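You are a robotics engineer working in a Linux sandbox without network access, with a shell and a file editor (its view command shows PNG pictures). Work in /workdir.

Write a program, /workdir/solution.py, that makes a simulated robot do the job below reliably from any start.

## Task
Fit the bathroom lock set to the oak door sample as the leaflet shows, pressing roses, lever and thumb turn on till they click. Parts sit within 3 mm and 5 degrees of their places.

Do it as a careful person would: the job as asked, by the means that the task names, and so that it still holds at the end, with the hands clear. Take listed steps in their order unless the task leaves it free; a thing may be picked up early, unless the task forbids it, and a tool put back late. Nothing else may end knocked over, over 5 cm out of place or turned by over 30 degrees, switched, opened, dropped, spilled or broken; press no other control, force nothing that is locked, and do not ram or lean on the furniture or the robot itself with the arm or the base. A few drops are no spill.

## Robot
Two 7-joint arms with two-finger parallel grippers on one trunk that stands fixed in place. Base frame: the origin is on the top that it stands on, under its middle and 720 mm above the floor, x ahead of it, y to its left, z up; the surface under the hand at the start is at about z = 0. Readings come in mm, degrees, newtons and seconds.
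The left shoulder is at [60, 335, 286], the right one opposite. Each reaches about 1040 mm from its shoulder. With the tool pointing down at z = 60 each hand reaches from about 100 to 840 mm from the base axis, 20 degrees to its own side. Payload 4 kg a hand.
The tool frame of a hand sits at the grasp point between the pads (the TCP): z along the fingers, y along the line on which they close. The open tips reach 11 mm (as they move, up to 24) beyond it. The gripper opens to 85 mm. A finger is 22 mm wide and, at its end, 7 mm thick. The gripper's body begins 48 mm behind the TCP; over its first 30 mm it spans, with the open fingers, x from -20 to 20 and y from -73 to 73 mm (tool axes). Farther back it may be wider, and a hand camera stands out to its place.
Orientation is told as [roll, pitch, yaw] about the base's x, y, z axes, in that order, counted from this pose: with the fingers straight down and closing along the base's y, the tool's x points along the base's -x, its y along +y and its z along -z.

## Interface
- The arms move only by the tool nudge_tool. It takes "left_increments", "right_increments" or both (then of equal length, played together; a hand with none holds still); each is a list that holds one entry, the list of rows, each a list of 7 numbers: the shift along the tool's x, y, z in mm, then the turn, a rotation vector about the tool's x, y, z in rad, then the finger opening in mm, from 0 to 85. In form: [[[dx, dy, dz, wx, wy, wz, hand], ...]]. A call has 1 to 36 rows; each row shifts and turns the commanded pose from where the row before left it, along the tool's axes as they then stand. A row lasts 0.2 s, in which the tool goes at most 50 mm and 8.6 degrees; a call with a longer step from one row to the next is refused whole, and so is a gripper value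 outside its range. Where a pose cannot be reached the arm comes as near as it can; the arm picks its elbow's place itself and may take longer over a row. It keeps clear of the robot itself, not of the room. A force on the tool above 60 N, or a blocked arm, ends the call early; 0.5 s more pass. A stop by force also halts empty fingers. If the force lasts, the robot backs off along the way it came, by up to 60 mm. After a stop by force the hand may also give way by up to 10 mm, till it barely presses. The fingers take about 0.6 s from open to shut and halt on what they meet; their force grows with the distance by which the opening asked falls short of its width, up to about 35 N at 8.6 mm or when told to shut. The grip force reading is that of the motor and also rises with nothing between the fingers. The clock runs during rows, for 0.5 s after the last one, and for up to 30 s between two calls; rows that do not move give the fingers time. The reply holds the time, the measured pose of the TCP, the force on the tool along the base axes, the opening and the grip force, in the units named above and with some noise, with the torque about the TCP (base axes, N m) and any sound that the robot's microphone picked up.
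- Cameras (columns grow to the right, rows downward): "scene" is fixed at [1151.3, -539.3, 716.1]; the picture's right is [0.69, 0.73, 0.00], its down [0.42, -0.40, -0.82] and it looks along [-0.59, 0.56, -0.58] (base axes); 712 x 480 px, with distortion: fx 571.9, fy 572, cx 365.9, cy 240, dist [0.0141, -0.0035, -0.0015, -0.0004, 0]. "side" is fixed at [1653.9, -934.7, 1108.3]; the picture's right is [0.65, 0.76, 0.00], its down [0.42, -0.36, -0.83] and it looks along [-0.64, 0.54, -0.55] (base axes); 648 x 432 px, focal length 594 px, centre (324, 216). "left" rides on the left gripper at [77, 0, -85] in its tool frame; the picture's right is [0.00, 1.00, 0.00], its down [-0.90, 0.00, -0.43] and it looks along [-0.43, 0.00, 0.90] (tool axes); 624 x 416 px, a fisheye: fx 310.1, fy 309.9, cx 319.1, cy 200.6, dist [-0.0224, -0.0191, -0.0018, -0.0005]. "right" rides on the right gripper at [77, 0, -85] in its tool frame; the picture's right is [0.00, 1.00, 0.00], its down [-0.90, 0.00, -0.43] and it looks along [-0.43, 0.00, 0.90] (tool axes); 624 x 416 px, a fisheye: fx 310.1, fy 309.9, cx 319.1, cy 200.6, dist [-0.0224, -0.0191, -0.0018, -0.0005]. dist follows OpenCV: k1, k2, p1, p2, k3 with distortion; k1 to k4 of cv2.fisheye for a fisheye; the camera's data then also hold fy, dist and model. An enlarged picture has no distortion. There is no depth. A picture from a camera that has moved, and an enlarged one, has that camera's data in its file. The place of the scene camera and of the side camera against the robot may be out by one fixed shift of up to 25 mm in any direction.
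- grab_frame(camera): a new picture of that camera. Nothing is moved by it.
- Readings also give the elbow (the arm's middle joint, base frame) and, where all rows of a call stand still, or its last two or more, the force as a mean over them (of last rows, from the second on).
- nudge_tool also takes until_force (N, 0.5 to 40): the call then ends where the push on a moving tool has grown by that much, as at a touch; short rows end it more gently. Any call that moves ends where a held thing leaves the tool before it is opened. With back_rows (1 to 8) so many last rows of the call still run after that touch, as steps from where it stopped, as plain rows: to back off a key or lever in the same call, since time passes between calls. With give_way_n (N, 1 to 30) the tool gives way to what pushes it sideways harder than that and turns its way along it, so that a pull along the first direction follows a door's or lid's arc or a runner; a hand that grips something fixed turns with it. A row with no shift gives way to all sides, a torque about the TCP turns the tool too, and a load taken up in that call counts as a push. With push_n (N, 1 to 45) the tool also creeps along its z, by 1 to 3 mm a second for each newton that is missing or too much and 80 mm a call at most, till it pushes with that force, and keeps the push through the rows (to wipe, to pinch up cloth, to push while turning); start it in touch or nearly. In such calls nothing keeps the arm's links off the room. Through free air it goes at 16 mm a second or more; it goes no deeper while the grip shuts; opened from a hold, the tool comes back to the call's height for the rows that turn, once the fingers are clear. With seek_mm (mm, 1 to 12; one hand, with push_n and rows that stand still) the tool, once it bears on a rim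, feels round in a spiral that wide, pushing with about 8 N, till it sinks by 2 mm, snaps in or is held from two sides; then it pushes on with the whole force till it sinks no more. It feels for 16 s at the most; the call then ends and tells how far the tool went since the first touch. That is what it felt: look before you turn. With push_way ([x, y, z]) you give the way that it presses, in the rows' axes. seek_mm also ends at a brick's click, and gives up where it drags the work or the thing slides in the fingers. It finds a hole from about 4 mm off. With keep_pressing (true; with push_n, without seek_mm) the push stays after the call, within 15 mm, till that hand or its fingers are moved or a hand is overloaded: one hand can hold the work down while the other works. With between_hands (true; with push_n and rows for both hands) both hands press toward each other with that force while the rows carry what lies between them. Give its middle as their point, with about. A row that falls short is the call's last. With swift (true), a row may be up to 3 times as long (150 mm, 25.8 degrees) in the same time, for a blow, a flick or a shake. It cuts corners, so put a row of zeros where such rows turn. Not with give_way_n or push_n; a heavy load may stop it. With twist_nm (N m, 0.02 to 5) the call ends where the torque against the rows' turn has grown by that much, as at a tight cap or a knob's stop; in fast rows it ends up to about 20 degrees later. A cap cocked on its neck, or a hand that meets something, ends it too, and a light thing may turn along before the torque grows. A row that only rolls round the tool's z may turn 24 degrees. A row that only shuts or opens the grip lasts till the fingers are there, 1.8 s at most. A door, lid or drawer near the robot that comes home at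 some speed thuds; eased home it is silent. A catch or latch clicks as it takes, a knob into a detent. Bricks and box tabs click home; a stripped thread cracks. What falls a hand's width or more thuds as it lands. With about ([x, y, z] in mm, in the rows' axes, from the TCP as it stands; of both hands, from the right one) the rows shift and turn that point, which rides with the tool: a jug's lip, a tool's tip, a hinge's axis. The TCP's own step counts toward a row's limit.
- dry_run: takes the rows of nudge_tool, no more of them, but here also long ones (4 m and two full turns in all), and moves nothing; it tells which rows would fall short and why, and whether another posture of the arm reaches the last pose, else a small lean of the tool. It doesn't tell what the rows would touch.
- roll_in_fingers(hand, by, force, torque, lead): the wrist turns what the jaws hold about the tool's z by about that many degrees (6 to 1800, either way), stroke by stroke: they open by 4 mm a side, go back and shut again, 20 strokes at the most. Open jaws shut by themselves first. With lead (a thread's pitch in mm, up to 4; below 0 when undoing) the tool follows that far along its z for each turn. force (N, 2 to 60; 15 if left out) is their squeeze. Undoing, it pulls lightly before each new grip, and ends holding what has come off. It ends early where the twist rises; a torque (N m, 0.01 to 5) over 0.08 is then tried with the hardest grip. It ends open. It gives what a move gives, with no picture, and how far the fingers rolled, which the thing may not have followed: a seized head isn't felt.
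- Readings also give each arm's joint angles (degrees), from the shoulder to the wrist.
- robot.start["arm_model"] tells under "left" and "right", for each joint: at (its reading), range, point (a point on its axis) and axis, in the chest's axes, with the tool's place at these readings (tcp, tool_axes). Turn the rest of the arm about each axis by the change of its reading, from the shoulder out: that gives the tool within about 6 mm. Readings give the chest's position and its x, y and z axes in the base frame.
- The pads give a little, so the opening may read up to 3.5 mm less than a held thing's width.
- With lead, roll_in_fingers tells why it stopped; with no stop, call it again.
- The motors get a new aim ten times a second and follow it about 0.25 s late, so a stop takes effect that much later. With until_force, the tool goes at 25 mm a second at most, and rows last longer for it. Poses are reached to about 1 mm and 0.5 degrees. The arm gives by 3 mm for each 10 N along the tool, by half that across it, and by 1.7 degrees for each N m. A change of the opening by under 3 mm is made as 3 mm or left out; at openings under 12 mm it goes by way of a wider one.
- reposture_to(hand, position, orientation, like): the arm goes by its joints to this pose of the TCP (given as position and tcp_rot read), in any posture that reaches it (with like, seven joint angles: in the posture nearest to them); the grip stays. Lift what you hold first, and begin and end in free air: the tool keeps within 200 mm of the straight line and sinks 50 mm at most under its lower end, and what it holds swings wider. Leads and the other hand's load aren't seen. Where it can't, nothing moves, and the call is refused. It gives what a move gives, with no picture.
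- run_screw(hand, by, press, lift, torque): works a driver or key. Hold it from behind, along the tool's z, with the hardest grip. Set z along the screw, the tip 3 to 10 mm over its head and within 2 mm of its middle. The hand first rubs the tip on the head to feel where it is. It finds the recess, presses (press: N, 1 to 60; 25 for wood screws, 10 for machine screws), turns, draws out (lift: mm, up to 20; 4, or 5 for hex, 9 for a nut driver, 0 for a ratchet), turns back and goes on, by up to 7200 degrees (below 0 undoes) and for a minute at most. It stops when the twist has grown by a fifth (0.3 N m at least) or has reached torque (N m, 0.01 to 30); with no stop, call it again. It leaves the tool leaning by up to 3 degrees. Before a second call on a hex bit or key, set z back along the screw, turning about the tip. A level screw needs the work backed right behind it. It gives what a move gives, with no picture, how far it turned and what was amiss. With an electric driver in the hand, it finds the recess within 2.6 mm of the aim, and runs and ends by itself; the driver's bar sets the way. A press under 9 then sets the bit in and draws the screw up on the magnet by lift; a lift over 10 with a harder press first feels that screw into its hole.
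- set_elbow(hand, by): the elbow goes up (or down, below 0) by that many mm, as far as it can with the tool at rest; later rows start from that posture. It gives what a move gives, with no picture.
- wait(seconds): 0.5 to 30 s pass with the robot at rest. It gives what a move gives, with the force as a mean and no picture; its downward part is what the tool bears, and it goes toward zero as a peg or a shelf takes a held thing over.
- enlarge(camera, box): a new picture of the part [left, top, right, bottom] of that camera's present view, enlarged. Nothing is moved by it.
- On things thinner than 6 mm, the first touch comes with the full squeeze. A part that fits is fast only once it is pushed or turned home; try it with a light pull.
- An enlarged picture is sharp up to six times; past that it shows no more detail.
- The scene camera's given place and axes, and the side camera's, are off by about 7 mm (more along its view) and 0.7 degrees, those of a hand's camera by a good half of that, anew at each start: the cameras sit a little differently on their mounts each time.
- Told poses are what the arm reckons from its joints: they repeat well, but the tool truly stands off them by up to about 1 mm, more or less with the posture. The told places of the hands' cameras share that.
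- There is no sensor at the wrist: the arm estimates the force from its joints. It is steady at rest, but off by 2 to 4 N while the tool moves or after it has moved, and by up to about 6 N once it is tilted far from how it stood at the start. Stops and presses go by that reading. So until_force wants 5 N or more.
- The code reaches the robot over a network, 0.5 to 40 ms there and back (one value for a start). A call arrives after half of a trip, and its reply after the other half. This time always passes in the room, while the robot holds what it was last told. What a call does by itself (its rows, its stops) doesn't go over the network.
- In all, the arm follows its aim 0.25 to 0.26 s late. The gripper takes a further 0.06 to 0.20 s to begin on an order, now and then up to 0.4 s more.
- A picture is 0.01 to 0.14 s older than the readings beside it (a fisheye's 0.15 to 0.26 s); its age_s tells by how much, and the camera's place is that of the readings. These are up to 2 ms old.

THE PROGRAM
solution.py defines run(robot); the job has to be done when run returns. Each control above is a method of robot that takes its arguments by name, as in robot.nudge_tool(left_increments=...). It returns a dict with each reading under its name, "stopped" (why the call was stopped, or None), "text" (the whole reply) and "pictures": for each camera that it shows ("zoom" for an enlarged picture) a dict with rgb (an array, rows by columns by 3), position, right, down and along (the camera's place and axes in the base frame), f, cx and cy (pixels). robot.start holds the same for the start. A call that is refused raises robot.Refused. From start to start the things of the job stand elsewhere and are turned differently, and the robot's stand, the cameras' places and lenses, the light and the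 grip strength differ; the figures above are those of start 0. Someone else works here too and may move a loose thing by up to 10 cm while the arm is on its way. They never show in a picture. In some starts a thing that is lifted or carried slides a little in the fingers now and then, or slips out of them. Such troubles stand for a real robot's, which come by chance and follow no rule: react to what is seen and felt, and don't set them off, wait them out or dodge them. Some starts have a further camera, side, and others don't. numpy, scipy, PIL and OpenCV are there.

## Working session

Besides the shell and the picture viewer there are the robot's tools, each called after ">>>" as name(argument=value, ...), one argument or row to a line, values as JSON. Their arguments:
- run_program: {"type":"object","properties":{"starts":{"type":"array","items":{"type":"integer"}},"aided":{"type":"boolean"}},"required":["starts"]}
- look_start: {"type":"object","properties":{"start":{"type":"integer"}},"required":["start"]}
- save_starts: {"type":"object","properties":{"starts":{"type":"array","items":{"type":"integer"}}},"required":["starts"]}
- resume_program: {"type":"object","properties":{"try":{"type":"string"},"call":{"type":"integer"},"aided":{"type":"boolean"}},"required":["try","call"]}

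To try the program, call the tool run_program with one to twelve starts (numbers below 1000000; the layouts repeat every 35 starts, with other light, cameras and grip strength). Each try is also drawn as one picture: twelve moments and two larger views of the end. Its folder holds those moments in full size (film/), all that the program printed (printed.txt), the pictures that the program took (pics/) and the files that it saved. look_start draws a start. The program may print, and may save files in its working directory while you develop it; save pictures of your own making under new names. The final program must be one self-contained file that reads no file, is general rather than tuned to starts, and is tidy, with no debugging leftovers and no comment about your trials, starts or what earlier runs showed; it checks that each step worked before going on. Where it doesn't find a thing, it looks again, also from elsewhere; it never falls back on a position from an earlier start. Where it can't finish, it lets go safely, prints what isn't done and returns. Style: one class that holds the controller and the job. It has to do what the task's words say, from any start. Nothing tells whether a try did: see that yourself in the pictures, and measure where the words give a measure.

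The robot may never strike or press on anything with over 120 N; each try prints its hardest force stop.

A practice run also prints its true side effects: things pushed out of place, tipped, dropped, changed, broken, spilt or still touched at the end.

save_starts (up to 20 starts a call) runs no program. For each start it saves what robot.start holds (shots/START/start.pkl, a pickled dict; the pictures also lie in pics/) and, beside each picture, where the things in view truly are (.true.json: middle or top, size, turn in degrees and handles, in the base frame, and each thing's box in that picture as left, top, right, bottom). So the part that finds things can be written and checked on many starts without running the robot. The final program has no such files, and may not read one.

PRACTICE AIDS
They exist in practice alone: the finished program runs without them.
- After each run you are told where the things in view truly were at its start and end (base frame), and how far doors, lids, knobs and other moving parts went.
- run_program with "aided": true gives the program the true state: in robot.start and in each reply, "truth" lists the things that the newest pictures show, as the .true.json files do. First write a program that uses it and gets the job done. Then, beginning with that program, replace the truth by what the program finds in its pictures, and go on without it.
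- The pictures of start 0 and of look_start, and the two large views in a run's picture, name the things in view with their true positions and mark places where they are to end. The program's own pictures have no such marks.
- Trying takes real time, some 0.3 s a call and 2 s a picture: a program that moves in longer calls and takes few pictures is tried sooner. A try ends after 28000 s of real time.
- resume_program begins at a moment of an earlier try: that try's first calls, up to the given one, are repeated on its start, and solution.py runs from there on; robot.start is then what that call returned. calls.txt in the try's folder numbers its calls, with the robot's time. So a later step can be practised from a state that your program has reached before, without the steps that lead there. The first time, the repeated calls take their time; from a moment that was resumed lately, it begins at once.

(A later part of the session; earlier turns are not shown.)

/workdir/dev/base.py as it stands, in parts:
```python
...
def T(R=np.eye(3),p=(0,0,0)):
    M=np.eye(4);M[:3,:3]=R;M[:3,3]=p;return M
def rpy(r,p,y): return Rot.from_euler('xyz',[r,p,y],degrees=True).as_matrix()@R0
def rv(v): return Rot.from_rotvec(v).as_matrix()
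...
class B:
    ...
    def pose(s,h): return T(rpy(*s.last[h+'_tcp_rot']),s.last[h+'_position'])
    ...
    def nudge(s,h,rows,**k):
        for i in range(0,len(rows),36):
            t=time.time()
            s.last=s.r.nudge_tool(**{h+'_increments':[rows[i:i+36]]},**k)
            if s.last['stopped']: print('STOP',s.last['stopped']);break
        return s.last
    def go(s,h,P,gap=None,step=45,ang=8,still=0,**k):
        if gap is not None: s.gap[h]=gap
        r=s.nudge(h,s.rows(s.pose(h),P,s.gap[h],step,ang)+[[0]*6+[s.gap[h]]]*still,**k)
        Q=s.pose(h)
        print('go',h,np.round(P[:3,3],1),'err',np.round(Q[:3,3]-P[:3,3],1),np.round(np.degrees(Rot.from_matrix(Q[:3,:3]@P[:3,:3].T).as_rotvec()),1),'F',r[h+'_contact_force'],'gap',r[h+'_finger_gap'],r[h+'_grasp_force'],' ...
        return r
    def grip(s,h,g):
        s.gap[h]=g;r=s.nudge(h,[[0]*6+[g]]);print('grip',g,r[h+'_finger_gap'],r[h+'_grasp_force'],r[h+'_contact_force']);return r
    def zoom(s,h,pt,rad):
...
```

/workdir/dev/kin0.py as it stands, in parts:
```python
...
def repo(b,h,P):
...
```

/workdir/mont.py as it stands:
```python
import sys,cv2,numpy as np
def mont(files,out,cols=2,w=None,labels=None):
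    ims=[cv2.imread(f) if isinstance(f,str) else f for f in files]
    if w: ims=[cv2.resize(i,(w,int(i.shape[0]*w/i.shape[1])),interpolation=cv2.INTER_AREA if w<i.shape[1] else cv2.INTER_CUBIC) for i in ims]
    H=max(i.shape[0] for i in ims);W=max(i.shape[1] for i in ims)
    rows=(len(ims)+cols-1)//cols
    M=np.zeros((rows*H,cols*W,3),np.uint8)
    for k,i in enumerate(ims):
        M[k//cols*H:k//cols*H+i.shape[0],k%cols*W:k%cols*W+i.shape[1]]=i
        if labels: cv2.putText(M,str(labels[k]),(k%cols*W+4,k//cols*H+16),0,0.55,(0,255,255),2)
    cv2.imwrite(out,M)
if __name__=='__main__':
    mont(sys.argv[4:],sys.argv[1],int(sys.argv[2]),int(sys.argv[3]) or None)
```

View /workdir/start0/pics/000_scene.png

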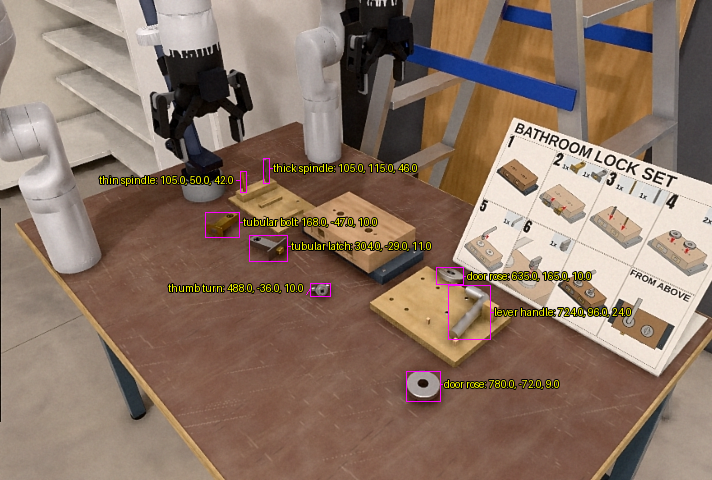

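```bash
cd /workdir; cat dev/base.py dev/kin0.py dev/e2.py; ls runs runs/005_start0 runs/005_start0/pics | head -80; cat shots/0/pics/000_scene.true.json | head -c 2500
```

```text
import numpy as np, cv2, pickle, time
from scipy.spatial.transform import Rotation as Rot
R0=np.diag([-1.,1,-1])
def T(R=np.eye(3),p=(0,0,0)):
    M=np.eye(4);M[:3,:3]=R;M[:3,3]=p;return M
def rpy(r,p,y): return Rot.from_euler('xyz',[r,p,y],degrees=True).as_matrix()@R0
def rv(v): return Rot.from_rotvec(v).as_matrix()
def unit(v): v=np.asarray(v,float);return v/np.linalg.norm(v)
CAM=T(np.array([[0,1,0],[-0.9026,0,-0.4305],[-0.4305,0,0.9026]]).T,[77,0,-85])
class B:
    def __init__(s,robot):
        s.r=robot;s.last=robot.start;s.gap={'left':85,'right':85};s.log=[]
    def pose(s,h): return T(rpy(*s.last[h+'_tcp_rot']),s.last[h+'_position'])
    def rows(s,A,Bp,gap,step=45,ang=8):
        d=np.linalg.norm(Bp[:3,3]-A[:3,3]);w=Rot.from_matrix(A[:3,:3].T@Bp[:3,:3]).as_rotvec()
        n=int(max(1,np.ceil(d/step),np.ceil(np.degrees(np.linalg.norm(w))/ang)))
        out=[]
        for i in range(n):
            R=A[:3,:3]@rv(w*i/n)
            out.append([*map(float,R.T@(Bp[:3,3]-A[:3,3])/n),*map(float,w/n),float(gap)])
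        return out
    def nudge(s,h,rows,**k):
        for i in range(0,len(rows),36):
            t=time.time()
            s.last=s.r.nudge_tool(**{h+'_increments':[rows[i:i+36]]},**k)
            if s.last['stopped']: print('STOP',s.last['stopped']);break
        return s.last
    def go(s,h,P,gap=None,step=45,ang=8,still=0,**k):
        if gap is not None: s.gap[h]=gap
        r=s.nudge(h,s.rows(s.pose(h),P,s.gap[h],step,ang)+[[0]*6+[s.gap[h]]]*still,**k)
        Q=s.pose(h)
        print('go',h,np.round(P[:3,3],1),'err',np.round(Q[:3,3]-P[:3,3],1),np.round(np.degrees(Rot.from_matrix(Q[:3,:3]@P[:3,:3].T).as_rotvec()),1),'F',r[h+'_contact_force'],'gap',r[h+'_finger_gap'],r[h+'_grasp_force'],'q',r[h+'_joint angles'],'t',r['t'])
        return r
    def grip(s,h,g):
        s.gap[h]=g;r=s.nudge(h,[[0]*6+[g]]);print('grip',g,r[h+'_finger_gap'],r[h+'_grasp_force'],r[h+'_contact_force']);return r
    def zoom(s,h,pt,rad):
        c=s.r.start['pictures'][h];C=s.pose(h)@CAM
        p=C[:3,:3].T@(np.array(pt)-C[:3,3]);d=np.linalg.norm(p)
        th=np.arccos(p[2]/d);k=c['dist'];td=th*(1+k[0]*th**2+k[1]*th**4+k[2]*th**6+k[3]*th**8)
        u=np.array([c['cx'],c['cy']])+c['f']*td*p[:2]/max(1e-9,np.linalg.norm(p[:2]));r=c['f']*rad/d
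        H,W=c['rgb'].shape[:2]
        box=[int(max(0,u[0]-r)),int(max(0,u[1]-r)),int(min(W,u[0]+r)),int(min(H,u[1]+r))]
        z=s.r.enlarge(camera=h,box=box);print('zoom',box,z['text'],z['pictures']['zoom']['rgb'].shape)
        return z
    def view(s,pt,dist,yaw,tilt):
        "tool pose whose camera looks at pt; tilt: camera axis from vertical, leaning toward heading yaw"
        R=rv([0,0,np.radians(yaw)])@rv([0,-np.radians(tilt-25.5),0])@R0
        C=R@CAM[:3,:3]
        return T(R,np.array(pt)-C[:,2]*dist-R@CAM[:3,3])
class Kin:
    def __init__(s,m,chest):
        s.at=np.radians(m['at']);s.ax=np.array(m['axis']);s.ax/=np.linalg.norm(s.ax,axis=1)[:,None]
        s.pt=np.array(m['point'])+chest;s.lo,s.hi=np.radians(m['range']).T
        s.M=T(Rot.from_matrix(np.array(m['tool_axes']).T).as_matrix(),np.array(m['tcp'])+chest)
        s.K=np.array([np.cross(np.eye(3),a) for a in s.ax]);s.K2=s.K@s.K
    def fk(s,q):
        n=len(q);R=np.tile(np.eye(3),(n,1,1));p=np.zeros((n,3));P=np.empty((n,7,3));A=np.empty((n,7,3))
        for i in range(7):
            P[:,i]=R@s.pt[i]+p;A[:,i]=R@s.ax[i];d=(q[:,i]-s.at[i])[:,None,None]
            R=R@(np.eye(3)+np.sin(d)*s.K[i]+(1-np.cos(d))*s.K2[i]);p=P[:,i]-R@s.pt[i]
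        return R@s.M[:3,:3],R@s.M[:3,3]+p,P,A
    def ik(s,G,q,it=60):
        q=q.copy();mid=(s.lo+s.hi)/2;half=(s.hi-s.lo)/2
        for k in range(it):
            R,p,P,A=s.fk(q)
            e=np.c_[(G[...,:3,3]-p)/300,Rot.from_matrix(G[...,:3,:3]@R.transpose(0,2,1)).as_rotvec()]
            J=np.concatenate([np.cross(A,p[:,None]-P)/300,A],2).transpose(0,2,1)
            Jp=J.transpose(0,2,1)@np.linalg.inv(J@J.transpose(0,2,1)+1e-3*np.eye(6))
            z=-0.2*((q-mid)/half)**5*(k<it-8)
            z=z+0.15*np.cross(A,P[:,3:4]-P)[:,:,2]/400*(np.arange(7)<3)*(k<it-8)
            d=(Jp@(e[...,None]-J@z[...,None]))[...,0]+z
            q=np.clip(q+d/np.maximum(1,np.abs(d).max(1,keepdims=True)/0.4),s.lo+.05,s.hi-.05)
        return q,np.linalg.norm(e,axis=1)*300,P
def repo(b,h,P):
    K=Kin(b.r.start['arm_model'][h],np.array(b.r.start['chest position']))
    q0=np.radians(b.last[h+'_joint angles'])
    S=np.r_[[q0],np.random.default_rng(0).uniform(K.lo,K.hi,(60,7))*[.4,.6,.6,1,1,1,1]]
    q,e,J=K.ik(P,S)
    c=np.abs(q-q0).sum(1)*0.3-J[:,3,2]/200+3*(((q-(K.lo+K.hi)/2)/((K.hi-K.lo)/2))**8).sum(1)+100*(e>1)
    i=c.argmin()
    o=Rot.from_matrix(P[:3,:3]@R0).as_euler('xyz',degrees=True)
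    t0=b.last['t']
    try:
        b.last=b.r.reposture_to(hand=h,position=P[:3,3].tolist(),orientation=o.tolist(),like=np.degrees(q[i]).tolist())
    except b.r.Refused as x:
        print('REFUSED',x,np.degrees(q0).round(),np.degrees(q[i]).round(),e[i]);return False
    R,p,_,_=K.fk(np.radians([b.last[h+'_joint angles']]))
    print('repo',h,P[:3,3].round(),'err',(b.pose(h)[:3,3]-P[:3,3]).round(1),'fk',(p[0]-b.pose(h)[:3,3]).round(1),'want',np.degrees(q[i]).round(),'got',np.round(b.last[h+'_joint angles']),'dt',round(b.last['t']-t0,1),b.last['stopped'],[k for k in b.last if not k.startswith(('left_','right_','chest','t','pic','stop'))])
    return True
def run(robot):
    np.set_printoptions(suppress=True,linewidth=200)
    b=B(robot);h='right'
    repo(b,'left',T(rpy(0,0,-30),[330,380,380]))
    print(b.last['text'])
    for pt,rad,dist,views in [([780,-72,9],40,230,[(20,15),(20,60),(76,62),(-30,60)]),([724,96,24],80,260,[(30,30),(0,50),(70,45)]),([700,85,14],140,380,[(30,25),(70,45)]),([170,80,14],130,380,[(90,10),(60,40),(130,40)]),([105,82,50],65,260,[(120,50),(170,45)])]:
        for yaw,tilt in views:
            if repo(b,h,b.view(pt,dist,yaw,tilt)): b.zoom(h,pt,rad)
    repo(b,h,T(rpy(0,0,0),[350,-300,330]))
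    h='left'
    for pt,rad,dist,views in [([440,100,64],125,280,[(0,10),(-90,20),(-90,50),(-45,40),(-170,30)]),([724,96,24],80,280,[(-30,30)])]:
        for yaw,tilt in views:
            if repo(b,h,b.view(pt,dist,yaw,tilt)): b.zoom(h,pt,rad)
    # gripper portraits
    repo(b,'left',T(rpy(0,0,0),[380,120,260]))
    repo(b,'right',b.view([380,120,340],400,90,90))
    for yaw in (0,-90):
        b.go('left',T(rpy(0,0,yaw),[380,120,260]))
        for g in ((85,20) if yaw==0 else (85,50,20,0)):
            b.grip('left',g);b.r.wait(seconds=.5);b.zoom('right',[380,120,350],150)
    robot.grab_frame(camera='left');robot.grab_frame(camera='right')
runs:
003_start0
004_start0
005_start0

runs/005_start0:
calls.txt
film
film.png
pics
printed.txt
solution.py

runs/005_start0/pics:
000_left.json
000_left.png
000_right.json
000_right.png
000_scene.json
000_scene.png
000_side.json
000_side.png
005_zoom.json
005_zoom.png
008_zoom.json
008_zoom.png
011_zoom.json
011_zoom.png
014_zoom.json
014_zoom.png
017_zoom.json
017_zoom.png
020_zoom.json
020_zoom.png
023_zoom.json
023_zoom.png
026_zoom.json
026_zoom.png
029_zoom.json
029_zoom.png
031_zoom.json
031_zoom.png
033_zoom.json
033_zoom.png
038_zoom.json
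038_zoom.png
041_zoom.json
041_zoom.png
043_zoom.json
043_zoom.png
046_zoom.json
046_zoom.png
048_zoom.json
048_zoom.png
051_zoom.json
051_zoom.png
058_zoom.json
058_zoom.png
061_zoom.json
061_zoom.png
066_zoom.json
066_zoom.png
069_zoom.json
069_zoom.png
072_zoom.json
072_zoom.png
076_zoom.json
076_zoom.png
077_left.json
077_left.png
078_right.json
078_right.png
{"time_s": 0.0, "things": [{"name": "tubular latch", "centre": [304.0, -29.0, 11.0], "size": [57.0, 84.0, 25.0], "yaw": 103.0, "tilt": 4, "foot_top_z": [-5.0, 26.0], "box": [249, 235, 287, 261]}, {"name": "thick spindle", "centre": [105.0, 115.0, 46.0], "size": [8.0, 8.0, 80.0], "yaw": 0.0, "tilt": 0, "foot_top_z": [6.0, 86.0], "box": [263, 158, 269, 183]}, {"name": "tubular bolt", "centre": [168.0, -47.0, 10.0], "size": [44.0, 75.0, 25.0], "yaw": 21.0, "tilt": 4, "foot_top_z": [-5.0, 25.0], "box": [205, 212, 239, 237]}, {"name": "thin spindle", "centre": [105.0, 50.0, 42.0], "size": [6.0, 6.0, 72.0], "yaw": 0.0, "tilt": 0, "foot_top_z": [6.0, 78.0], "box": [240, 171, 246, 192]}, {"name": "door rose", "centre": [780.0, -72.0, 9.0], "size": [52.0, 52.0, 18.0], "yaw": 76.0, "tilt": 0, "foot_top_z": [0.0, 18.0], "box": [406, 371, 440, 401]}, {"name": "door rose", "centre": [635.0, 165.0, 10.0], "size": [52.0, 52.0, 18.0], "yaw": -174.0, "tilt": 23, "foot_top_z": [-9.0, 29.0], "box": [436, 267, 463, 284]}, {"name": "lever handle", "centre": [724.0, 96.0, 24.0], "size": [21.0, 126.0, 50.0], "yaw": 8.0, "tilt": 93, "foot_top_z": [12.0, 36.0], "box": [448, 285, 490, 339]}, {"name": "thumb turn", "centre": [488.0, -36.0, 10.0], "size": [23.0, 36.0, 33.0], "yaw": 153.0, "tilt": 112, "foot_top_z": [-6.0, 27.0], "box": [310, 283, 330, 296]}]}
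```

```bash
cd /workdir; cat > dev/e3.py <<'EOF'
def say(tag,r,h):
    print(tag,'t',r['t'],'pos',r[h+'_position'],r[h+'_tcp_rot'],'F',r[h+'_contact_force'],'gap',r[h+'_finger_gap'],r[h+'_grasp_force'],'STOP',r['stopped'])
    extra={k:r[k] for k in r if not k.startswith(('left_','right_','chest')) and k not in('t','text','pictures','stopped','truth')}
    if extra: print('    extra',extra)
    txt=[l for l in r['text'].split('\n') if not l.startswith(('left_','right_','chest','t:'))]
    if txt: print('    text',txt)
def reach(g): return np.sqrt(57.5**2-(g/2-5.7)**2)-33.1
def Rz(d): return rv([0,0,np.radians(d)])
DOORP=np.array([430,50.3,0])
def tube(b,h,centre,yaw,cy,x):
    L=T(Rz(yaw)@rv([np.radians(-3.6),0,0]),centre)@T(p=[0,-cy,0])
    G=T(rpy(0,0,90),[0,17,reach(20)-6])     # tool in part
    P=L@G
    if not repo(b,h,T(p=[0,0,120])@P): return
    b.go(h,T(p=[0,0,30])@P,gap=36);b.go(h,P,step=15)
    say('grip',b.grip(h,0),h)
    b.go(h,T(p=[0,0,130])@P)
    S=T(p=DOORP+[x,-73-6,44.2])@G
    repo(b,h,T(p=[0,0,100])@S);b.go(h,S,step=25);b.go(h,S);b.r.wait(seconds=.5);b.zoom(h,DOORP+[x,-20,44],70)
    r=b.go(h,T(p=[0,6+42,0])@S,step=5,until_force=8);say('insert',r,h)
    if r['stopped']:
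        r=b.nudge(h,[[0]*6+[0]]*3,push_n=12,seek_mm=4,push_way=(b.pose(h)[:3,:3].T@[0,1,0]).tolist());say('seek',r,h)
    say('wait',b.r.wait(seconds=1),h)
    say('open',b.grip(h,34),h)
    b.go(h,T(p=[0,0,40])@b.pose(h))
    S=T(rpy(0,0,90),DOORP+[x,-55,38+reach(24)])
    b.go(h,T(p=[0,0,40])@S,gap=24);b.go(h,S)
    r=b.go(h,T(p=[0,50,0])@S,step=5,until_force=15);say('push',r,h)
    say('wait',b.r.wait(seconds=1),h)
    r=b.nudge(h,[[0]*6+[24]]);say('zero',r,h)
    r=b.go(h,T(p=[0,-20,0])@b.pose(h));say('back',r,h)
    b.go(h,T(p=[0,-40,100])@b.pose(h));b.r.wait(seconds=.5);b.zoom(h,DOORP+[x,20,55],70)
def run(robot):
    np.set_printoptions(suppress=True,linewidth=200)
    b=B(robot);h='right'
    repo(b,'left',T(rpy(0,0,-30),[250,330,420]))
    tube(b,h,[304,-29,10.5],103,31,-45)
    tube(b,h,[168,-47,10.3],21,35.5,40)
EOF
cat dev/base.py dev/kin0.py dev/e3.py > solution.py
```

```text
(no output)
```

>>> run_program(
  starts=[0],
  aided=true,
)

```text
start 0: the program ran to its end; ended at 83 s after 47 calls; force stops 0; side effects: none; picture: runs/006_start0/film.png
truly, at the start (base frame, mm): tubular latch middle [304.0, -29.0, 11.0], turned 103.0 degrees; thick spindle middle [105.0, 115.0, 46.0], turned 0.0 degrees; tubular bolt middle [168.0, -47.0, 10.0], turned 21.0 degrees; thin spindle middle [105.0, 50.0, 42.0], turned 0.0 degrees; door rose middle [780.0, -72.0, 9.0], turned 76.0 degrees; door rose middle [635.0, 165.0, 10.0], turned -174.0 degrees; lever handle middle [724.0, 96.0, 24.0], turned 8.0 degrees; thumb turn middle [488.0, -36.0, 10.0], turned 153.0 degrees
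truly, at the end (base frame, mm): tubular latch middle [385.0, 81.0, 44.0], turned 0.0 degrees; thick spindle middle [105.0, 115.0, 46.0], turned 0.0 degrees; tubular bolt middle [470.0, 86.0, 44.0], turned 0.0 degrees; thin spindle middle [105.0, 50.0, 42.0], turned 0.0 degrees; door rose middle [780.0, -72.0, 9.0], turned 76.0 degrees; door rose middle [635.0, 165.0, 10.0], turned -174.0 degrees; lever handle middle [724.0, 96.0, 24.0], turned 8.0 degrees; thumb turn middle [488.0, -36.0, 10.0], turned 153.0 degrees; step ladder middle [430.0, 650.0, 175.0], turned 90.0 degrees

insert t 69.6 pos [469.9, 35.9, 62.3] [0.2, 0.3, 90.4] F [0.2, -1.6, -0.6] gap 19.9 35.2 STOP None
    extra {"right joints allow a turn about the tool's z of": [80.0, -350.0]}
    text ["right joints allow a turn about the tool's z of: [80.0, -350.0]"]
wait t 71.2 pos [469.9, 35.8, 62.4] [0.2, 0.4, 90.3] F [-0.2, -1.6, -2.0] gap 19.9 34.3 STOP None
grip 34 33.9 0.0 [-0.3, -1.2, 0.1]
open t 72.3 pos [470.2, 36.4, 63.0] [0.2, 0.4, 90.3] F [-0.3, -1.2, 0.1] gap 33.9 0.0 STOP None
    extra {"right joints allow a turn about the tool's z of": [80.0, -350.0]}
    text ["right joints allow a turn about the tool's z of: [80.0, -350.0]"]
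go right [470.2  36.4 103. ] err [-0.6 -0.5 -0.3] [ 0.  -0.1  0. ] F [0.9, 0.3, -0.3] gap 33.9 0.1 q [51.1, 44.3, 16.7, 80.9, -13.6, 57.1, -121.1] t 73.0
go right [470.   -4.7 102.1] err [-0.3  0.2  0.1] [-0.  -0.2 -0.1] F [0.5, 1.4, -0.5] gap 24.2 0.1 q [48.5, 41.2, 16.8, 87.7, -13.6, 53.0, -117.5] t 74.3
go right [470.   -4.7  62.1] err [ 0.4 -0.2 -0.1] [ 0.3  0.1 -0.1] F [0.9, 0.5, 0.4] gap 24.2 0.1 q [47.4, 44.8, 15.6, 89.3, -15.3, 47.9, -115.9] t 75.0
go right [470.   45.3  62.1] err [ 0.4 -5.6  0.4] [-0.2  0.   0. ] F [-2.0, -10.0, 5.1] gap 24.2 0.2 q [50.4, 47.8, 14.9, 82.2, -13.8, 52.0, -121.6] t 77.8
push t 77.8 pos [470.4, 39.7, 62.5] [0.0, 0.2, 90.0] F [-2.0, -10.0, 5.1] gap 24.2 0.2 STOP None
    extra {"right joints allow a turn about the tool's z of": [80.0, -350.0]}
    text ["right joints allow a turn about the tool's z of: [80.0, -350.0]"]
wait t 79.3 pos [470.4, 39.7, 62.5] [0.0, 0.2, 90.0] F [-1.8, -9.9, 4.8] gap 24.2 0.3 STOP None
zero t 80.0 pos [470.4, 39.7, 62.5] [0.0, 0.2, 90.0] F [-1.8, -9.9, 4.8] gap 24.2 0.1 STOP None
    extra {"right joints allow a turn about the tool's z of": [80.0, -350.0]}
    text ["right joints allow a turn about the tool's z of: [80.0, -350.0]"]
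go right [470.4  19.7  62.5] err [ 0.   6.7 -0.4] [ 0.4 -0.1  0.2] F [0.6, -0.2, 0.3] gap 24.2 0.1 q [49.2, 46.6, 14.6, 84.8, -13.9, 50.2, -119.9] t 80.8
back t 80.8 pos [470.4, 26.4, 62.1] [-0.1, -0.2, 90.2] F [0.6, -0.2, 0.3] gap 24.2 0.1 STOP None
    extra {"right joints allow a turn about the tool's z of": [90.0, -350.0]}
    text ["right joints allow a turn about the tool's z of: [90.0, -350.0]"]
go right [470.4 -13.6 162.1] err [ 0.  -0.1  0.7] [-0.4  0.3 -0. ] F [0.2, 0.5, 0.4] gap 24.2 0.2 q [47.6, 36.2, 16.9, 84.2, -11.2, 61.6, -118.3] t 82.0
zoom [232, 192, 405, 365] 3.12 times; it has an f, cx and cy of its own (624, 624, 3)
```

```bash
cd /workdir; cut -c1-230 runs/006_start0/printed.txt | grep -v "joints allow" | head -40; ls runs/006_start0/pics; python mont.py v/a.png 4 400 runs/006_start0/pics/0*_zoom.png
```

```text
repo left [250. 330. 420.] err [ 0.4  0.  -0.1] fk [-0.4 -0.  -0.1] want [ -49.  -20.  -28.   99.   -9.   99. -129.] got [ -50.  -20.  -28.   99.   -9.   99. -128.] dt 14.9 None []
repo right [316. -26. 150.] err [-0.1  0.2  0.4] fk [0.1 0.3 0.2] want [ 30.  25. -28. 111.  20.  46. -57.] got [ 31.  24. -27. 111.  19.  46. -57.] dt 10.8 None []
go right [316.5 -26.1  59.6] err [-0.6  0.1 -0.2] [ 0.2 -0.1  0.1] F [1.9, 0.2, -0.8] gap 36.3 0.1 q [36.3, 34.5, -20.9, 117.4, 28.6, 30.1, -65.3] t 27.4
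go right [316.5 -26.1  29.6] err [ 0.7  0.3 -0.2] [0.1 0.1 0.2] F [1.1, -0.1, 1.0] gap 36.3 0.0 q [38.8, 38.3, -17.4, 118.1, 31.1, 25.4, -67.4] t 28.3
grip 0 19.9 35.3 [0.5, -0.1, 0.8]
grip t 29.4 pos [317.0, -25.9, 29.2] [-0.1, 3.5, -166.8] F [0.5, -0.1, 0.8] gap 19.9 35.3 STOP None
go right [316.5 -26.1 159.6] err [-0.2  0.1  0.3] [-0.   0.1 -0.2] F [1.7, 0.2, -0.7] gap 19.9 34.5 q [30.2, 23.7, -28.4, 110.4, 18.4, 47.4, -55.8] t 30.6
repo right [385. -12. 162.] err [-0.2  0.3 -0.1] fk [ 0.7 -0.2  0.3] want [  48.   28.    5.   98.   -3.   54. -132.] got [  48.   28.    5.   97.   -3.   54. -132.] dt 4.5 None []
go right [385.  -11.7  62.4] err [-0.4 -0.3 -0.7] [0.3 0.1 0.1] F [0.3, 0.7, 0.0] gap 19.9 34.9 q [47.0, 37.9, 4.3, 103.8, -4.8, 38.4, -129.8] t 36.6
go right [385.  -11.7  62.4] err [0.8 0.4 0.8] [-0.1 -0.3  0. ] F [0.4, 0.7, -0.2] gap 19.9 34.6 q [47.7, 37.8, 4.9, 103.6, -4.4, 38.6, -130.4] t 37.3
zoom [183, 188, 458, 416] 1.65 times; it has an f, cx and cy of its own (624, 624, 3)
go right [385.   36.3  62.4] err [-0.8  1.  -0.3] [0. 0. 0.] F [1.3, -0.8, -1.9] gap 19.9 34.7 q [51.7, 41.1, 5.3, 96.3, -5.2, 42.8, -133.9] t 40.9
insert t 40.9 pos [384.2, 37.3, 62.1] [0.0, 0.0, 90.0] F [1.3, -0.8, -1.9] gap 19.9 34.7 STOP None
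wait t 42.5 pos [384.2, 36.9, 62.0] [0.0, -0.1, 90.0] F [1.1, 0.4, -2.6] gap 19.9 35.3 STOP None
grip 34 33.9 0.1 [0.8, -0.4, 0.4]
open t 43.4 pos [384.3, 36.9, 62.2] [0.0, -0.1, 90.0] F [0.8, -0.4, 0.4] gap 33.9 0.1 STOP None
go right [384.3  36.9 102.2] err [0.5 0.4 0.4] [0.  0.  0.1] F [1.2, 0.1, -0.7] gap 33.9 0.2 q [52.1, 37.2, 6.0, 94.5, -5.0, 48.4, -134.0] t 44.3
go right [385.   -4.7 102.1] err [-0.7 -0.7 -0.5] [ 0.1 -0.   0. ] F [0.4, 0.7, -1.2] gap 24.2 0.1 q [48.9, 34.2, 6.1, 101.0, -5.0, 45.0, -130.3] t 45.5
go right [385.   -4.7  62.1] err [-0.2 -0.1  0.3] [-0.2  0.3 -0.5] F [0.2, 0.1, 0.5] gap 24.2 0.0 q [48.8, 38.5, 6.0, 102.3, -5.9, 39.9, -130.0] t 46.3
go right [385.   45.3  62.1] err [ 0.4 -5.6 -0.1] [-0.3 -0.   0.2] F [-1.1, -10.2, 5.0] gap 23.8 0.1 q [52.9, 41.4, 6.7, 95.6, -6.2, 43.5, -133.2] t 49.0
push t 49.0 pos [385.4, 39.7, 62.0] [0.0, 0.3, 90.2] F [-1.1, -10.2, 5.0] gap 23.8 0.1 STOP None
wait t 50.5 pos [385.4, 39.8, 62.0] [0.0, 0.2, 90.1] F [-1.1, -10.2, 4.9] gap 24.2 0.1 STOP None
zero t 51.3 pos [385.4, 39.8, 62.0] [0.0, 0.2, 90.1] F [-1.0, -10.1, 4.8] gap 24.2 0.2 STOP None
go right [385.4  19.8  62. ] err [-0.5  6.3  0.1] [ 0.4 -0.2  0.3] F [0.0, 0.4, 0.5] gap 24.2 0.0 q [51.7, 40.2, 6.4, 98.4, -6.3, 41.4, -131.6] t 52.0
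back t 52.0 pos [384.9, 26.1, 62.1] [-0.2, -0.2, 90.4] F [0.0, 0.4, 0.5] gap 24.2 0.0 STOP None
go right [384.9 -13.9 162.1] err [0.4 0.1 0.7] [ 0.  -0.1 -0. ] F [1.5, 0.2, -1.0] gap 24.2 0.1 q [48.5, 27.9, 6.5, 98.2, -3.7, 53.7, -130.2] t 53.3
zoom [233, 191, 405, 364] 3.14 times; it has an f, cx and cy of its own (624, 624, 3)
repo right [174. -63. 150.] err [-0.  -0.4  0.1] fk [-0.3 -0.1 -0.2] want [  86.   14.   20.  126.   -3.   44. -133.] got [  84.   13.   18.  126.   -2.   44. -134.] dt 3.5 None []
go right [174.2 -63.2  59.7] err [-0.1  0.5 -0.4] [-0.4  0.1  0.3] F [0.6, 0.6, -0.2] gap 35.9 0.0 q [79.9, 27.2, 14.0, 131.9, -9.1, 24.8, -127.6] t 57.9
go right [174.2 -63.2  29.7] err [0.2 0.4 0. ] [ 0.1 -0.3 -0.2] F [0.6, -0.3, 1.4] gap 35.9 0.1 q [78.0, 32.2, 11.5, 133.5, -11.5, 17.6, -126.2] t 58.8
grip 0 19.9 35.3 [-0.1, 0.6, 1.0]
grip t 60.0 pos [174.4, -63.0, 29.6] [-0.2, 3.2, 110.9] F [-0.1, 0.6, 1.0] gap 19.9 35.3 STOP None
go right [174.2 -63.2 159.7] err [0.4 0.3 0.7] [-0.1 -0.  -0.2] F [0.7, 0.1, -0.5] gap 19.9 34.2 q [86.2, 12.2, 20.2, 124.9, -2.2, 46.3, -133.9] t 61.2
repo right [470. -12. 162.] err [ 0.5 -0.2 -0.4] fk [-0.3  0.3 -0.2] want [  47.   36.   16.   84.  -11.   61. -119.] got [  48.   36.   17.   84.  -12.   61. -118.] dt 2.6 None []
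go right [470.  -11.7  62.4] err [-0.4  0.   0.8] [ 0.1 -0.1 -0.1] F [1.0, 0.5, -0.7] gap 19.9 34.9 q [46.9, 44.1, 15.2, 90.4, -14.5, 47.3, -116.1] t 65.1
go right [470.  -11.7  62.4] err [-0.2 -0.3 -0.7] [ 0.1 -0.  -0.1] F [0.4, 1.3, -0.8] gap 19.9 35.1 q [46.9, 44.3, 15.2, 90.4, -14.5, 47.2, -116.0] t 66.0
zoom [180, 190, 456, 416] 1.65 times; it has an f, cx and cy of its own (624, 624, 3)
go right [470.   36.3  62.4] err [-0.1 -0.4 -0.1] [-0.3  0.2  0.4] F [0.2, -1.6, -0.6] gap 19.9 35.2 q [50.6, 47.6, 15.8, 82.7, -14.6, 52.0, -120.3] t 69.6
insert t 69.6 pos [469.9, 35.9, 62.3] [0.2, 0.3, 90.4] F [0.2, -1.6, -0.6] gap 19.9 35.2 STOP None
wait t 71.2 pos [469.9, 35.8, 62.4] [0.2, 0.4, 90.3] F [-0.2, -1.6, -2.0] gap 19.9 34.3 STOP None
000_left.json
000_left.png
000_right.json
000_right.png
000_scene.json
000_scene.png
000_side.json
000_side.png
014_zoom.json
014_zoom.png
030_zoom.json
030_zoom.png
042_zoom.json
042_zoom.png
058_zoom.json
058_zoom.png
```

View /workdir/v/a.png

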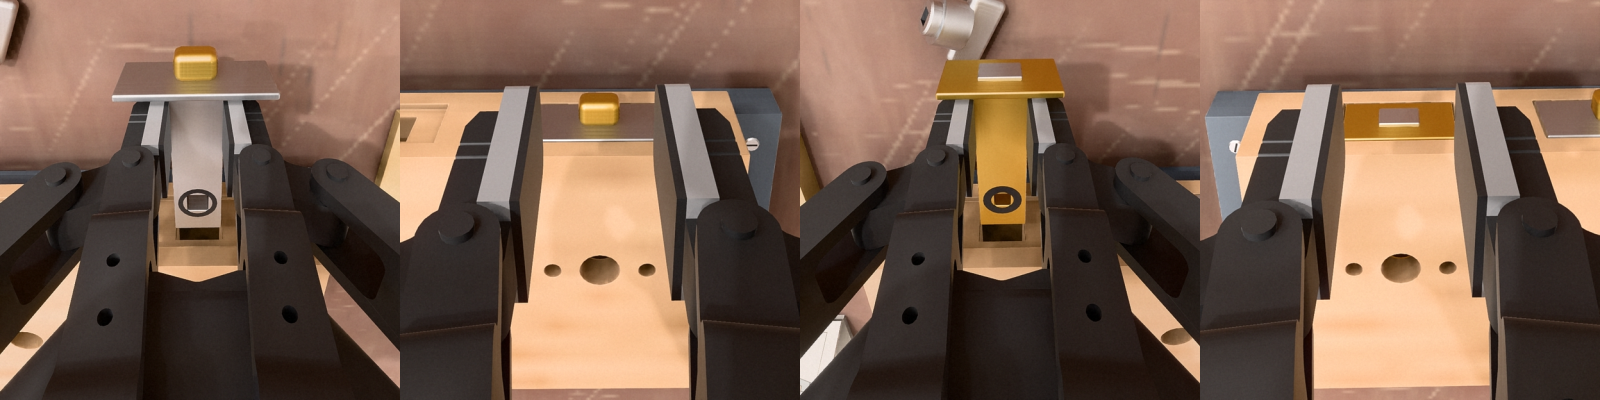

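```bash
cd /workdir; tail -5 runs/006_start0/calls.txt | cut -c1-200; cat > dev/e4.py <<'EOF'
def say(tag,r,h):
    print(tag,'t',r['t'],'pos',r[h+'_position'],r[h+'_tcp_rot'],'F',r[h+'_contact_force'],'gap',r[h+'_finger_gap'],r[h+'_grasp_force'],'STOP',r['stopped'])
    extra={k:r[k] for k in r if not k.startswith(('left_','right_','chest')) and k not in('t','text','pictures','stopped','truth') and 'joints allow' not in k}
    if extra: print('    extra',extra)
def reach(g): return np.sqrt(57.5**2-(g/2-5.7)**2)-33.1
def Rz(d): return rv([0,0,np.radians(d)])
DOORP=np.array([430,50.3,0])
def wait(b,s=.5):
    b.last=b.r.wait(seconds=s);return b.last
def spindle(b,h,xy,top,x,w,off):
    P=T(rpy(0,0,180),[*xy,top-16+reach(w)])
    if not repo(b,h,T(p=[0,0,70])@P): return
    b.go(h,T(p=[0,0,30])@P,gap=24);b.go(h,P,step=15)
    say('grip',b.grip(h,0),h)
    b.go(h,T(p=[0,0,100])@P)
    S=T(rpy(0,0,180),DOORP+[x,57,P[2,3]-6+66+4]+off)
    repo(b,h,T(p=[0,0,30])@S);b.go(h,S,step=25);say('w',wait(b),h);b.zoom(h,DOORP+[x,57,90],45)
    r=b.go(h,T(p=[0,0,-55])@S,step=5,until_force=6);say('insert',r,h)
    if r[h+'_position'][2]>S[2,3]-35:
        r=b.nudge(h,[[0]*6+[0]]*3,push_n=10,seek_mm=4);say('seek',r,h)
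    say('wait',wait(b,1),h)
    say('open',b.grip(h,24),h)
    b.go(h,T(p=[0,0,50])@b.pose(h));wait(b);b.zoom(h,DOORP+[x,57,80],50)
def run(robot):
    np.set_printoptions(suppress=True,linewidth=200)
    b=B(robot);h='right';b.gap[h]=24
    for d in (30,0,0,0,0,.5,.5,.5,.5,-.5,-.5,1,1,-1,-1,-30):
        r=b.nudge(h,[[d,0,0,0,0,0,24]]);p=r[h+'_position'];print(d,p,r[h+'_tcp_rot'],wait(b)[h+'_position'])
    repo(b,'right',T(rpy(0,0,60),[300,-280,300]))
    h='left'
    spindle(b,h,(105,115),86,-45,8,[0,0,0])
    spindle(b,h,(105,50),78,40,6,[1.5,1.5,0])
EOF
cat dev/base.py dev/kin0.py dev/e4.py > solution.py
```

```text
43 80.0 s nudge_tool
44 80.8 s nudge_tool
45 82.0 s nudge_tool
46 83.1 s wait
47 83.1 s enlarge
```

>>> resume_program(
  try="006_start0",
  call=47,
  aided=true,
)

```text
start 0: the program crashed; ended at 129 s after 41 calls; force stops 0; side effects: ds latch spindle is still touched; picture: runs/007_start0/film.png
truly, at the start (base frame, mm): tubular latch middle [304.0, -29.0, 11.0], turned 103.0 degrees; thick spindle middle [105.0, 115.0, 46.0], turned 0.0 degrees; tubular bolt middle [168.0, -47.0, 10.0], turned 21.0 degrees; thin spindle middle [105.0, 50.0, 42.0], turned 0.0 degrees; door rose middle [780.0, -72.0, 9.0], turned 76.0 degrees; door rose middle [635.0, 165.0, 10.0], turned -174.0 degrees; lever handle middle [724.0, 96.0, 24.0], turned 8.0 degrees; thumb turn middle [488.0, -36.0, 10.0], turned 153.0 degrees
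truly, at the end (base frame, mm): tubular latch middle [385.0, 81.0, 44.0], turned 0.0 degrees; thick spindle middle [384.0, 107.0, 111.0], turned 0.0 degrees; tubular bolt middle [470.0, 86.0, 44.0], turned 0.0 degrees; thin spindle middle [105.0, 50.0, 42.0], turned 0.0 degrees; door rose middle [780.0, -72.0, 9.0], turned 76.0 degrees; door rose middle [635.0, 165.0, 10.0], turned -174.0 degrees; lever handle middle [724.0, 96.0, 24.0], turned 8.0 degrees; thumb turn middle [488.0, -36.0, 10.0], turned 153.0 degrees
]
-0.5 [470.3, -44.2, 162.6] [0.2, 0.2, 90.2] [470.4, -44.2, 162.6]
1 [471.5, -45.0, 162.6] [0.2, 0.2, 90.2] [471.4, -44.9, 162.5]
1 [470.6, -45.5, 162.7] [0.2, 0.2, 90.2] [470.6, -45.5, 162.6]
-1 [470.6, -45.5, 162.6] [0.2, 0.2, 90.2] [470.6, -45.5, 162.6]
-1 [470.7, -44.1, 162.3] [0.2, 0.3, 90.2] [470.7, -44.2, 162.4]
-30 [470.6, -14.2, 162.4] [0.3, 0.4, 90.2] [470.5, -14.0, 162.4]
repo right [ 300. -280.  300.] err [-0.6 -0.3  0.4] fk [0.2 0.2 0.1] want [  33.   -8.   18.  115.    3.   73. -136.] got [  35.   -9.   20.  115.    3.   73. -136.] dt 2.7 None []
repo left [105. 115. 164.] err [ 0.1 -0.3 -0.6] fk [-0.1 -0.4  0.4] want [ -33.   -9. -100.  135.  -13.   44.  -58.] got [ -35.   -8. -102.  135.  -11.   44.  -59.] dt 4.3 None []
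go left [105.  115.  124.4] err [-0.7  0.4  0.8] [0.2 0.  0. ] F [0.2, 1.0, 2.0] gap 23.8 0.0 q [-50.4, -16.3, -112.7, 139.5, -25.4, 36.9, -42.3] t 119.9
go left [105.  115.   94.4] err [ 0.2  0.2 -0.4] [-0.3 -0.1 -0. ] F [0.1, 0.1, 0.7] gap 23.8 0.0 q [-61.3, -21.2, -122.2, 143.0, -37.4, 30.4, -29.4] t 121.0
grip 0 8.2 34.8 [0.3, -0.1, 0.5]
grip t 122.1 pos [105.1, 115.1, 94.1] [0.3, 0.1, -180.0] F [0.3, -0.1, 0.5] gap 8.2 34.8 STOP None
go left [105.  115.  194.4] err [ 0.9 -0.5 -0.4] [0.  0.2 0. ] F [-0.5, 1.2, -2.0] gap 8.2 35.0 q [-21.6, 5.7, -100.9, 131.3, 7.1, 50.0, -83.9] t 123.8
repo left [385. 107. 188.] err [ 0.5  0.2 -0.4] fk [ 0.1 -0.2  0.1] want [ -2.  28. -51. 105.  25.  59. -60.] got [ -1.  28. -50. 105.  25.  58. -59.] dt 3.2 None []
go left [385.  107.3 158.4] err [-0.6 -1.   0.5] [0. 0. 0.] F [0.1, -0.4, 2.0] gap 8.2 34.4 q [0.9, 30.3, -47.7, 108.1, 27.5, 53.8, -61.5] t 127.9
w t 128.9 pos [384.4, 106.6, 159.2] [0.0, 0.0, 180.0] F [0.3, -0.4, 1.7] gap 8.2 34.6 STOP None
Traceback (most recent call last):
  File "solution.py", line 120, in run
    spindle(b,h,(105,115),86,-45,8,[0,0,0])
    ~~~~~~~^^^^^^^^^^^^^^^^^^^^^^^^^^^^^^^^
  File "solution.py", line 106, in spindle
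    repo(b,h,T(p=[0,0,30])@S);b.go(h,S,step=25);say('w',wait(b),h);b.zoom(h,DOORP+[x,57,90],45)
                                                                   ~~~~~~^^^^^^^^^^^^^^^^^^^^^^
  File "solution.py", line 37, in zoom
    c=s.r.start['pictures'][h];C=s.pose(h)@CAM
      ~~~~~~~~~~~~~~~~~~~~~^^^
KeyError: 'left'
```

```bash
cd /workdir; head -16 runs/007_start0/printed.txt | cut -c1-200; grep -n "" runs/007_start0/calls.txt | sed -n '78,90p'; sed -i "s/c=s.r.start\['pictures'\]\[h\];/c=dict(dist=[-0.0224, -0.0191, -0.0018, -0.0005],f=310.1,cx=319.1,cy=200.6,rgb=np.zeros((416,624)));/" dev/base.py; sed -i 's/^    for d in (30.*/    for d in ():/' dev/e4.py; cat dev/base.py dev/kin0.py dev/e4.py > solution.py
```

```text
30 [470.4, -43.1, 163.0] [0.2, 0.1, 90.2] [470.6, -42.9, 162.8]
0 [470.6, -42.9, 162.8] [0.2, 0.2, 90.2] [470.6, -43.0, 162.9]
0 [470.6, -42.9, 162.9] [0.2, 0.2, 90.2] [470.6, -43.0, 162.9]
0 [470.6, -42.9, 162.9] [0.2, 0.2, 90.2] [470.6, -43.0, 162.9]
0 [470.6, -43.0, 162.9] [0.2, 0.2, 90.2] [470.6, -43.0, 162.9]
0.5 [470.6, -43.0, 162.9] [0.2, 0.2, 90.2] [470.6, -43.0, 162.9]
0.5 [470.6, -44.4, 162.8] [0.2, 0.2, 90.2] [470.5, -44.4, 162.7]
0.5 [470.5, -44.4, 162.7] [0.2, 0.2, 90.2] [470.5, -44.4, 162.7]
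0.5 [470.7, -45.7, 162.5] [0.2, 0.2, 90.2] [470.6, -45.6, 162.5]
-0.5 [471.3, -44.9, 162.6] [0.3, 0.3, 90.2] [471.3, -44.9, 162.6]
-0.5 [470.3, -44.2, 162.6] [0.2, 0.2, 90.2] [470.4, -44.2, 162.6]
1 [471.5, -45.0, 162.6] [0.2, 0.2, 90.2] [471.4, -44.9, 162.5]
1 [470.6, -45.5, 162.7] [0.2, 0.2, 90.2] [470.6, -45.5, 162.6]
-1 [470.6, -45.5, 162.6] [0.2, 0.2, 90.2] [470.6, -45.5, 162.6]
-1 [470.7, -44.1, 162.3] [0.2, 0.3, 90.2] [470.7, -44.2, 162.4]
-30 [470.6, -14.2, 162.4] [0.3, 0.4, 90.2] [470.5, -14.0, 162.4]
78:78 110.5 s nudge_tool
79:79 111.5 s wait
80:80 114.2 s reposture_to
81:81 118.5 s reposture_to
82:82 119.9 s nudge_tool
83:83 121.0 s nudge_tool
84:84 122.1 s nudge_tool
85:85 123.8 s nudge_tool
86:86 127.0 s reposture_to
87:87 127.9 s nudge_tool
88:88 128.9 s wait
```

>>> resume_program(
  try="006_start0",
  call=47,
  aided=true,
)

```text
start 0: the program ran to its end; ended at 133 s after 32 calls; force stops 0; side effects: none; picture: runs/008_start0/film.png
truly, at the start (base frame, mm): tubular latch middle [304.0, -29.0, 11.0], turned 103.0 degrees; thick spindle middle [105.0, 115.0, 46.0], turned 0.0 degrees; tubular bolt middle [168.0, -47.0, 10.0], turned 21.0 degrees; thin spindle middle [105.0, 50.0, 42.0], turned 0.0 degrees; door rose middle [780.0, -72.0, 9.0], turned 76.0 degrees; door rose middle [635.0, 165.0, 10.0], turned -174.0 degrees; lever handle middle [724.0, 96.0, 24.0], turned 8.0 degrees; thumb turn middle [488.0, -36.0, 10.0], turned 153.0 degrees
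truly, at the end (base frame, mm): tubular latch middle [385.0, 81.0, 44.0], turned 0.0 degrees; thick spindle middle [385.0, 107.0, 52.0], turned 0.0 degrees; tubular bolt middle [470.0, 86.0, 44.0], turned 0.0 degrees; thin spindle middle [470.0, 108.0, 48.0], turned 0.0 degrees; door rose middle [780.0, -72.0, 9.0], turned 76.0 degrees; door rose middle [635.0, 165.0, 10.0], turned -174.0 degrees; lever handle middle [724.0, 96.0, 24.0], turned 8.0 degrees; thumb turn middle [488.0, -36.0, 10.0], turned 153.0 degrees; lock set leaflet middle [810.0, 311.0, 133.0], turned 0.0 degrees
7] [-0.2, 0.1, 179.8] F [0.1, 0.8, 1.0] gap 5.9 33.7 STOP None
go left [105.   50.  186.3] err [-0.3  0.4  0.2] [-0.1  0.1  0.2] F [0.4, 0.4, -0.4] gap 5.9 33.8 q [44.1, 9.6, -40.8, 124.0, 8.1, 48.9, -90.1] t 114.9
repo left [472. 109. 180.] err [ 0.3 -0.4  0.1] fk [ 0.2  0.8 -0.2] want [ 17.  30. -16.  93.   9.  59. -36.] got [ 18.  30. -16.  93.   9.  59. -36.] dt 3.5 None []
go left [471.5 108.8 150.3] err [ 0.  -0.1 -0.3] [-0.1  0.1  0. ] F [0.4, 1.0, 1.9] gap 5.9 33.3 q [18.1, 31.9, -15.0, 95.5, 9.5, 53.8, -36.6] t 119.4
w t 120.4 pos [471.4, 108.8, 150.4] [0.2, -0.1, -179.9] F [0.5, 0.8, 1.8] gap 5.9 33.2 STOP None
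zoom [237, 131, 406, 300] 3.45 times; it has an f, cx and cy of its own (624, 624, 3)
STOP stopped in row 6 (left hand): the force on the tool changed by as much as was asked; the commanded pose now lies on the row's line, as far along as the tool got
go left [471.5 108.8  95.3] err [-0.1  0.4 36.9] [ 0.3 -0.2  0.1] F [1.0, 0.5, 1.8] gap 5.9 33.7 q [18.9, 33.2, -14.2, 96.9, 10.4, 51.1, -37.5] t 122.3
insert t 122.3 pos [471.4, 109.2, 132.2] [-0.3, 0.2, -179.9] F [1.0, 0.5, 1.8] gap 5.9 33.7 STOP stopped in row 6 (left hand): the force on the tool changed by as much as was asked; the commanded pose now lies on the row's line, as far along as the tool got
    extra {'stopped in row 6 (left hand)': "the force on the tool changed by as much as was asked; the commanded pose now lies on the row's line, as far along as the tool got"}
STOP stopped in row 3 (left hand): it sank and bears again, or is held from two sides; the commanded pose is now the measured one
seek t 128.2 pos [470.5, 107.4, 92.5] [-0.2, 0.5, -179.9] F [-0.2, -0.6, 0.7] gap 5.9 33.1 STOP stopped in row 3 (left hand): it sank and bears again, or is held from two sides; the commanded pose is now the measured one
    extra {'the left tool went since the first touch': [-1.0, -1.7, -39.8], 'stopped in row 3 (left hand)': 'it sank and bears again, or is held from two sides; the commanded pose is now the measured one'}
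wait t 129.7 pos [470.5, 107.4, 92.5] [-0.2, 0.5, -180.0] F [-0.3, -0.3, 0.3] gap 5.9 33.2 STOP None
grip 24 24.2 0.1 [-0.2, -0.3, 0.2]
open t 130.7 pos [470.6, 107.4, 92.5] [-0.2, 0.5, -180.0] F [-0.2, -0.3, 0.2] gap 24.2 0.1 STOP None
go left [470.6 107.4 142.5] err [ 0.2 -0.3  0.5] [ 0.  -0.1  0. ] F [1.2, -0.3, 0.2] gap 24.2 0.0 q [19.4, 32.1, -13.9, 96.6, 9.9, 52.1, -37.3] t 131.6
zoom [225, 121, 411, 307] 3.10 times; it has an f, cx and cy of its own (624, 624, 3)
```

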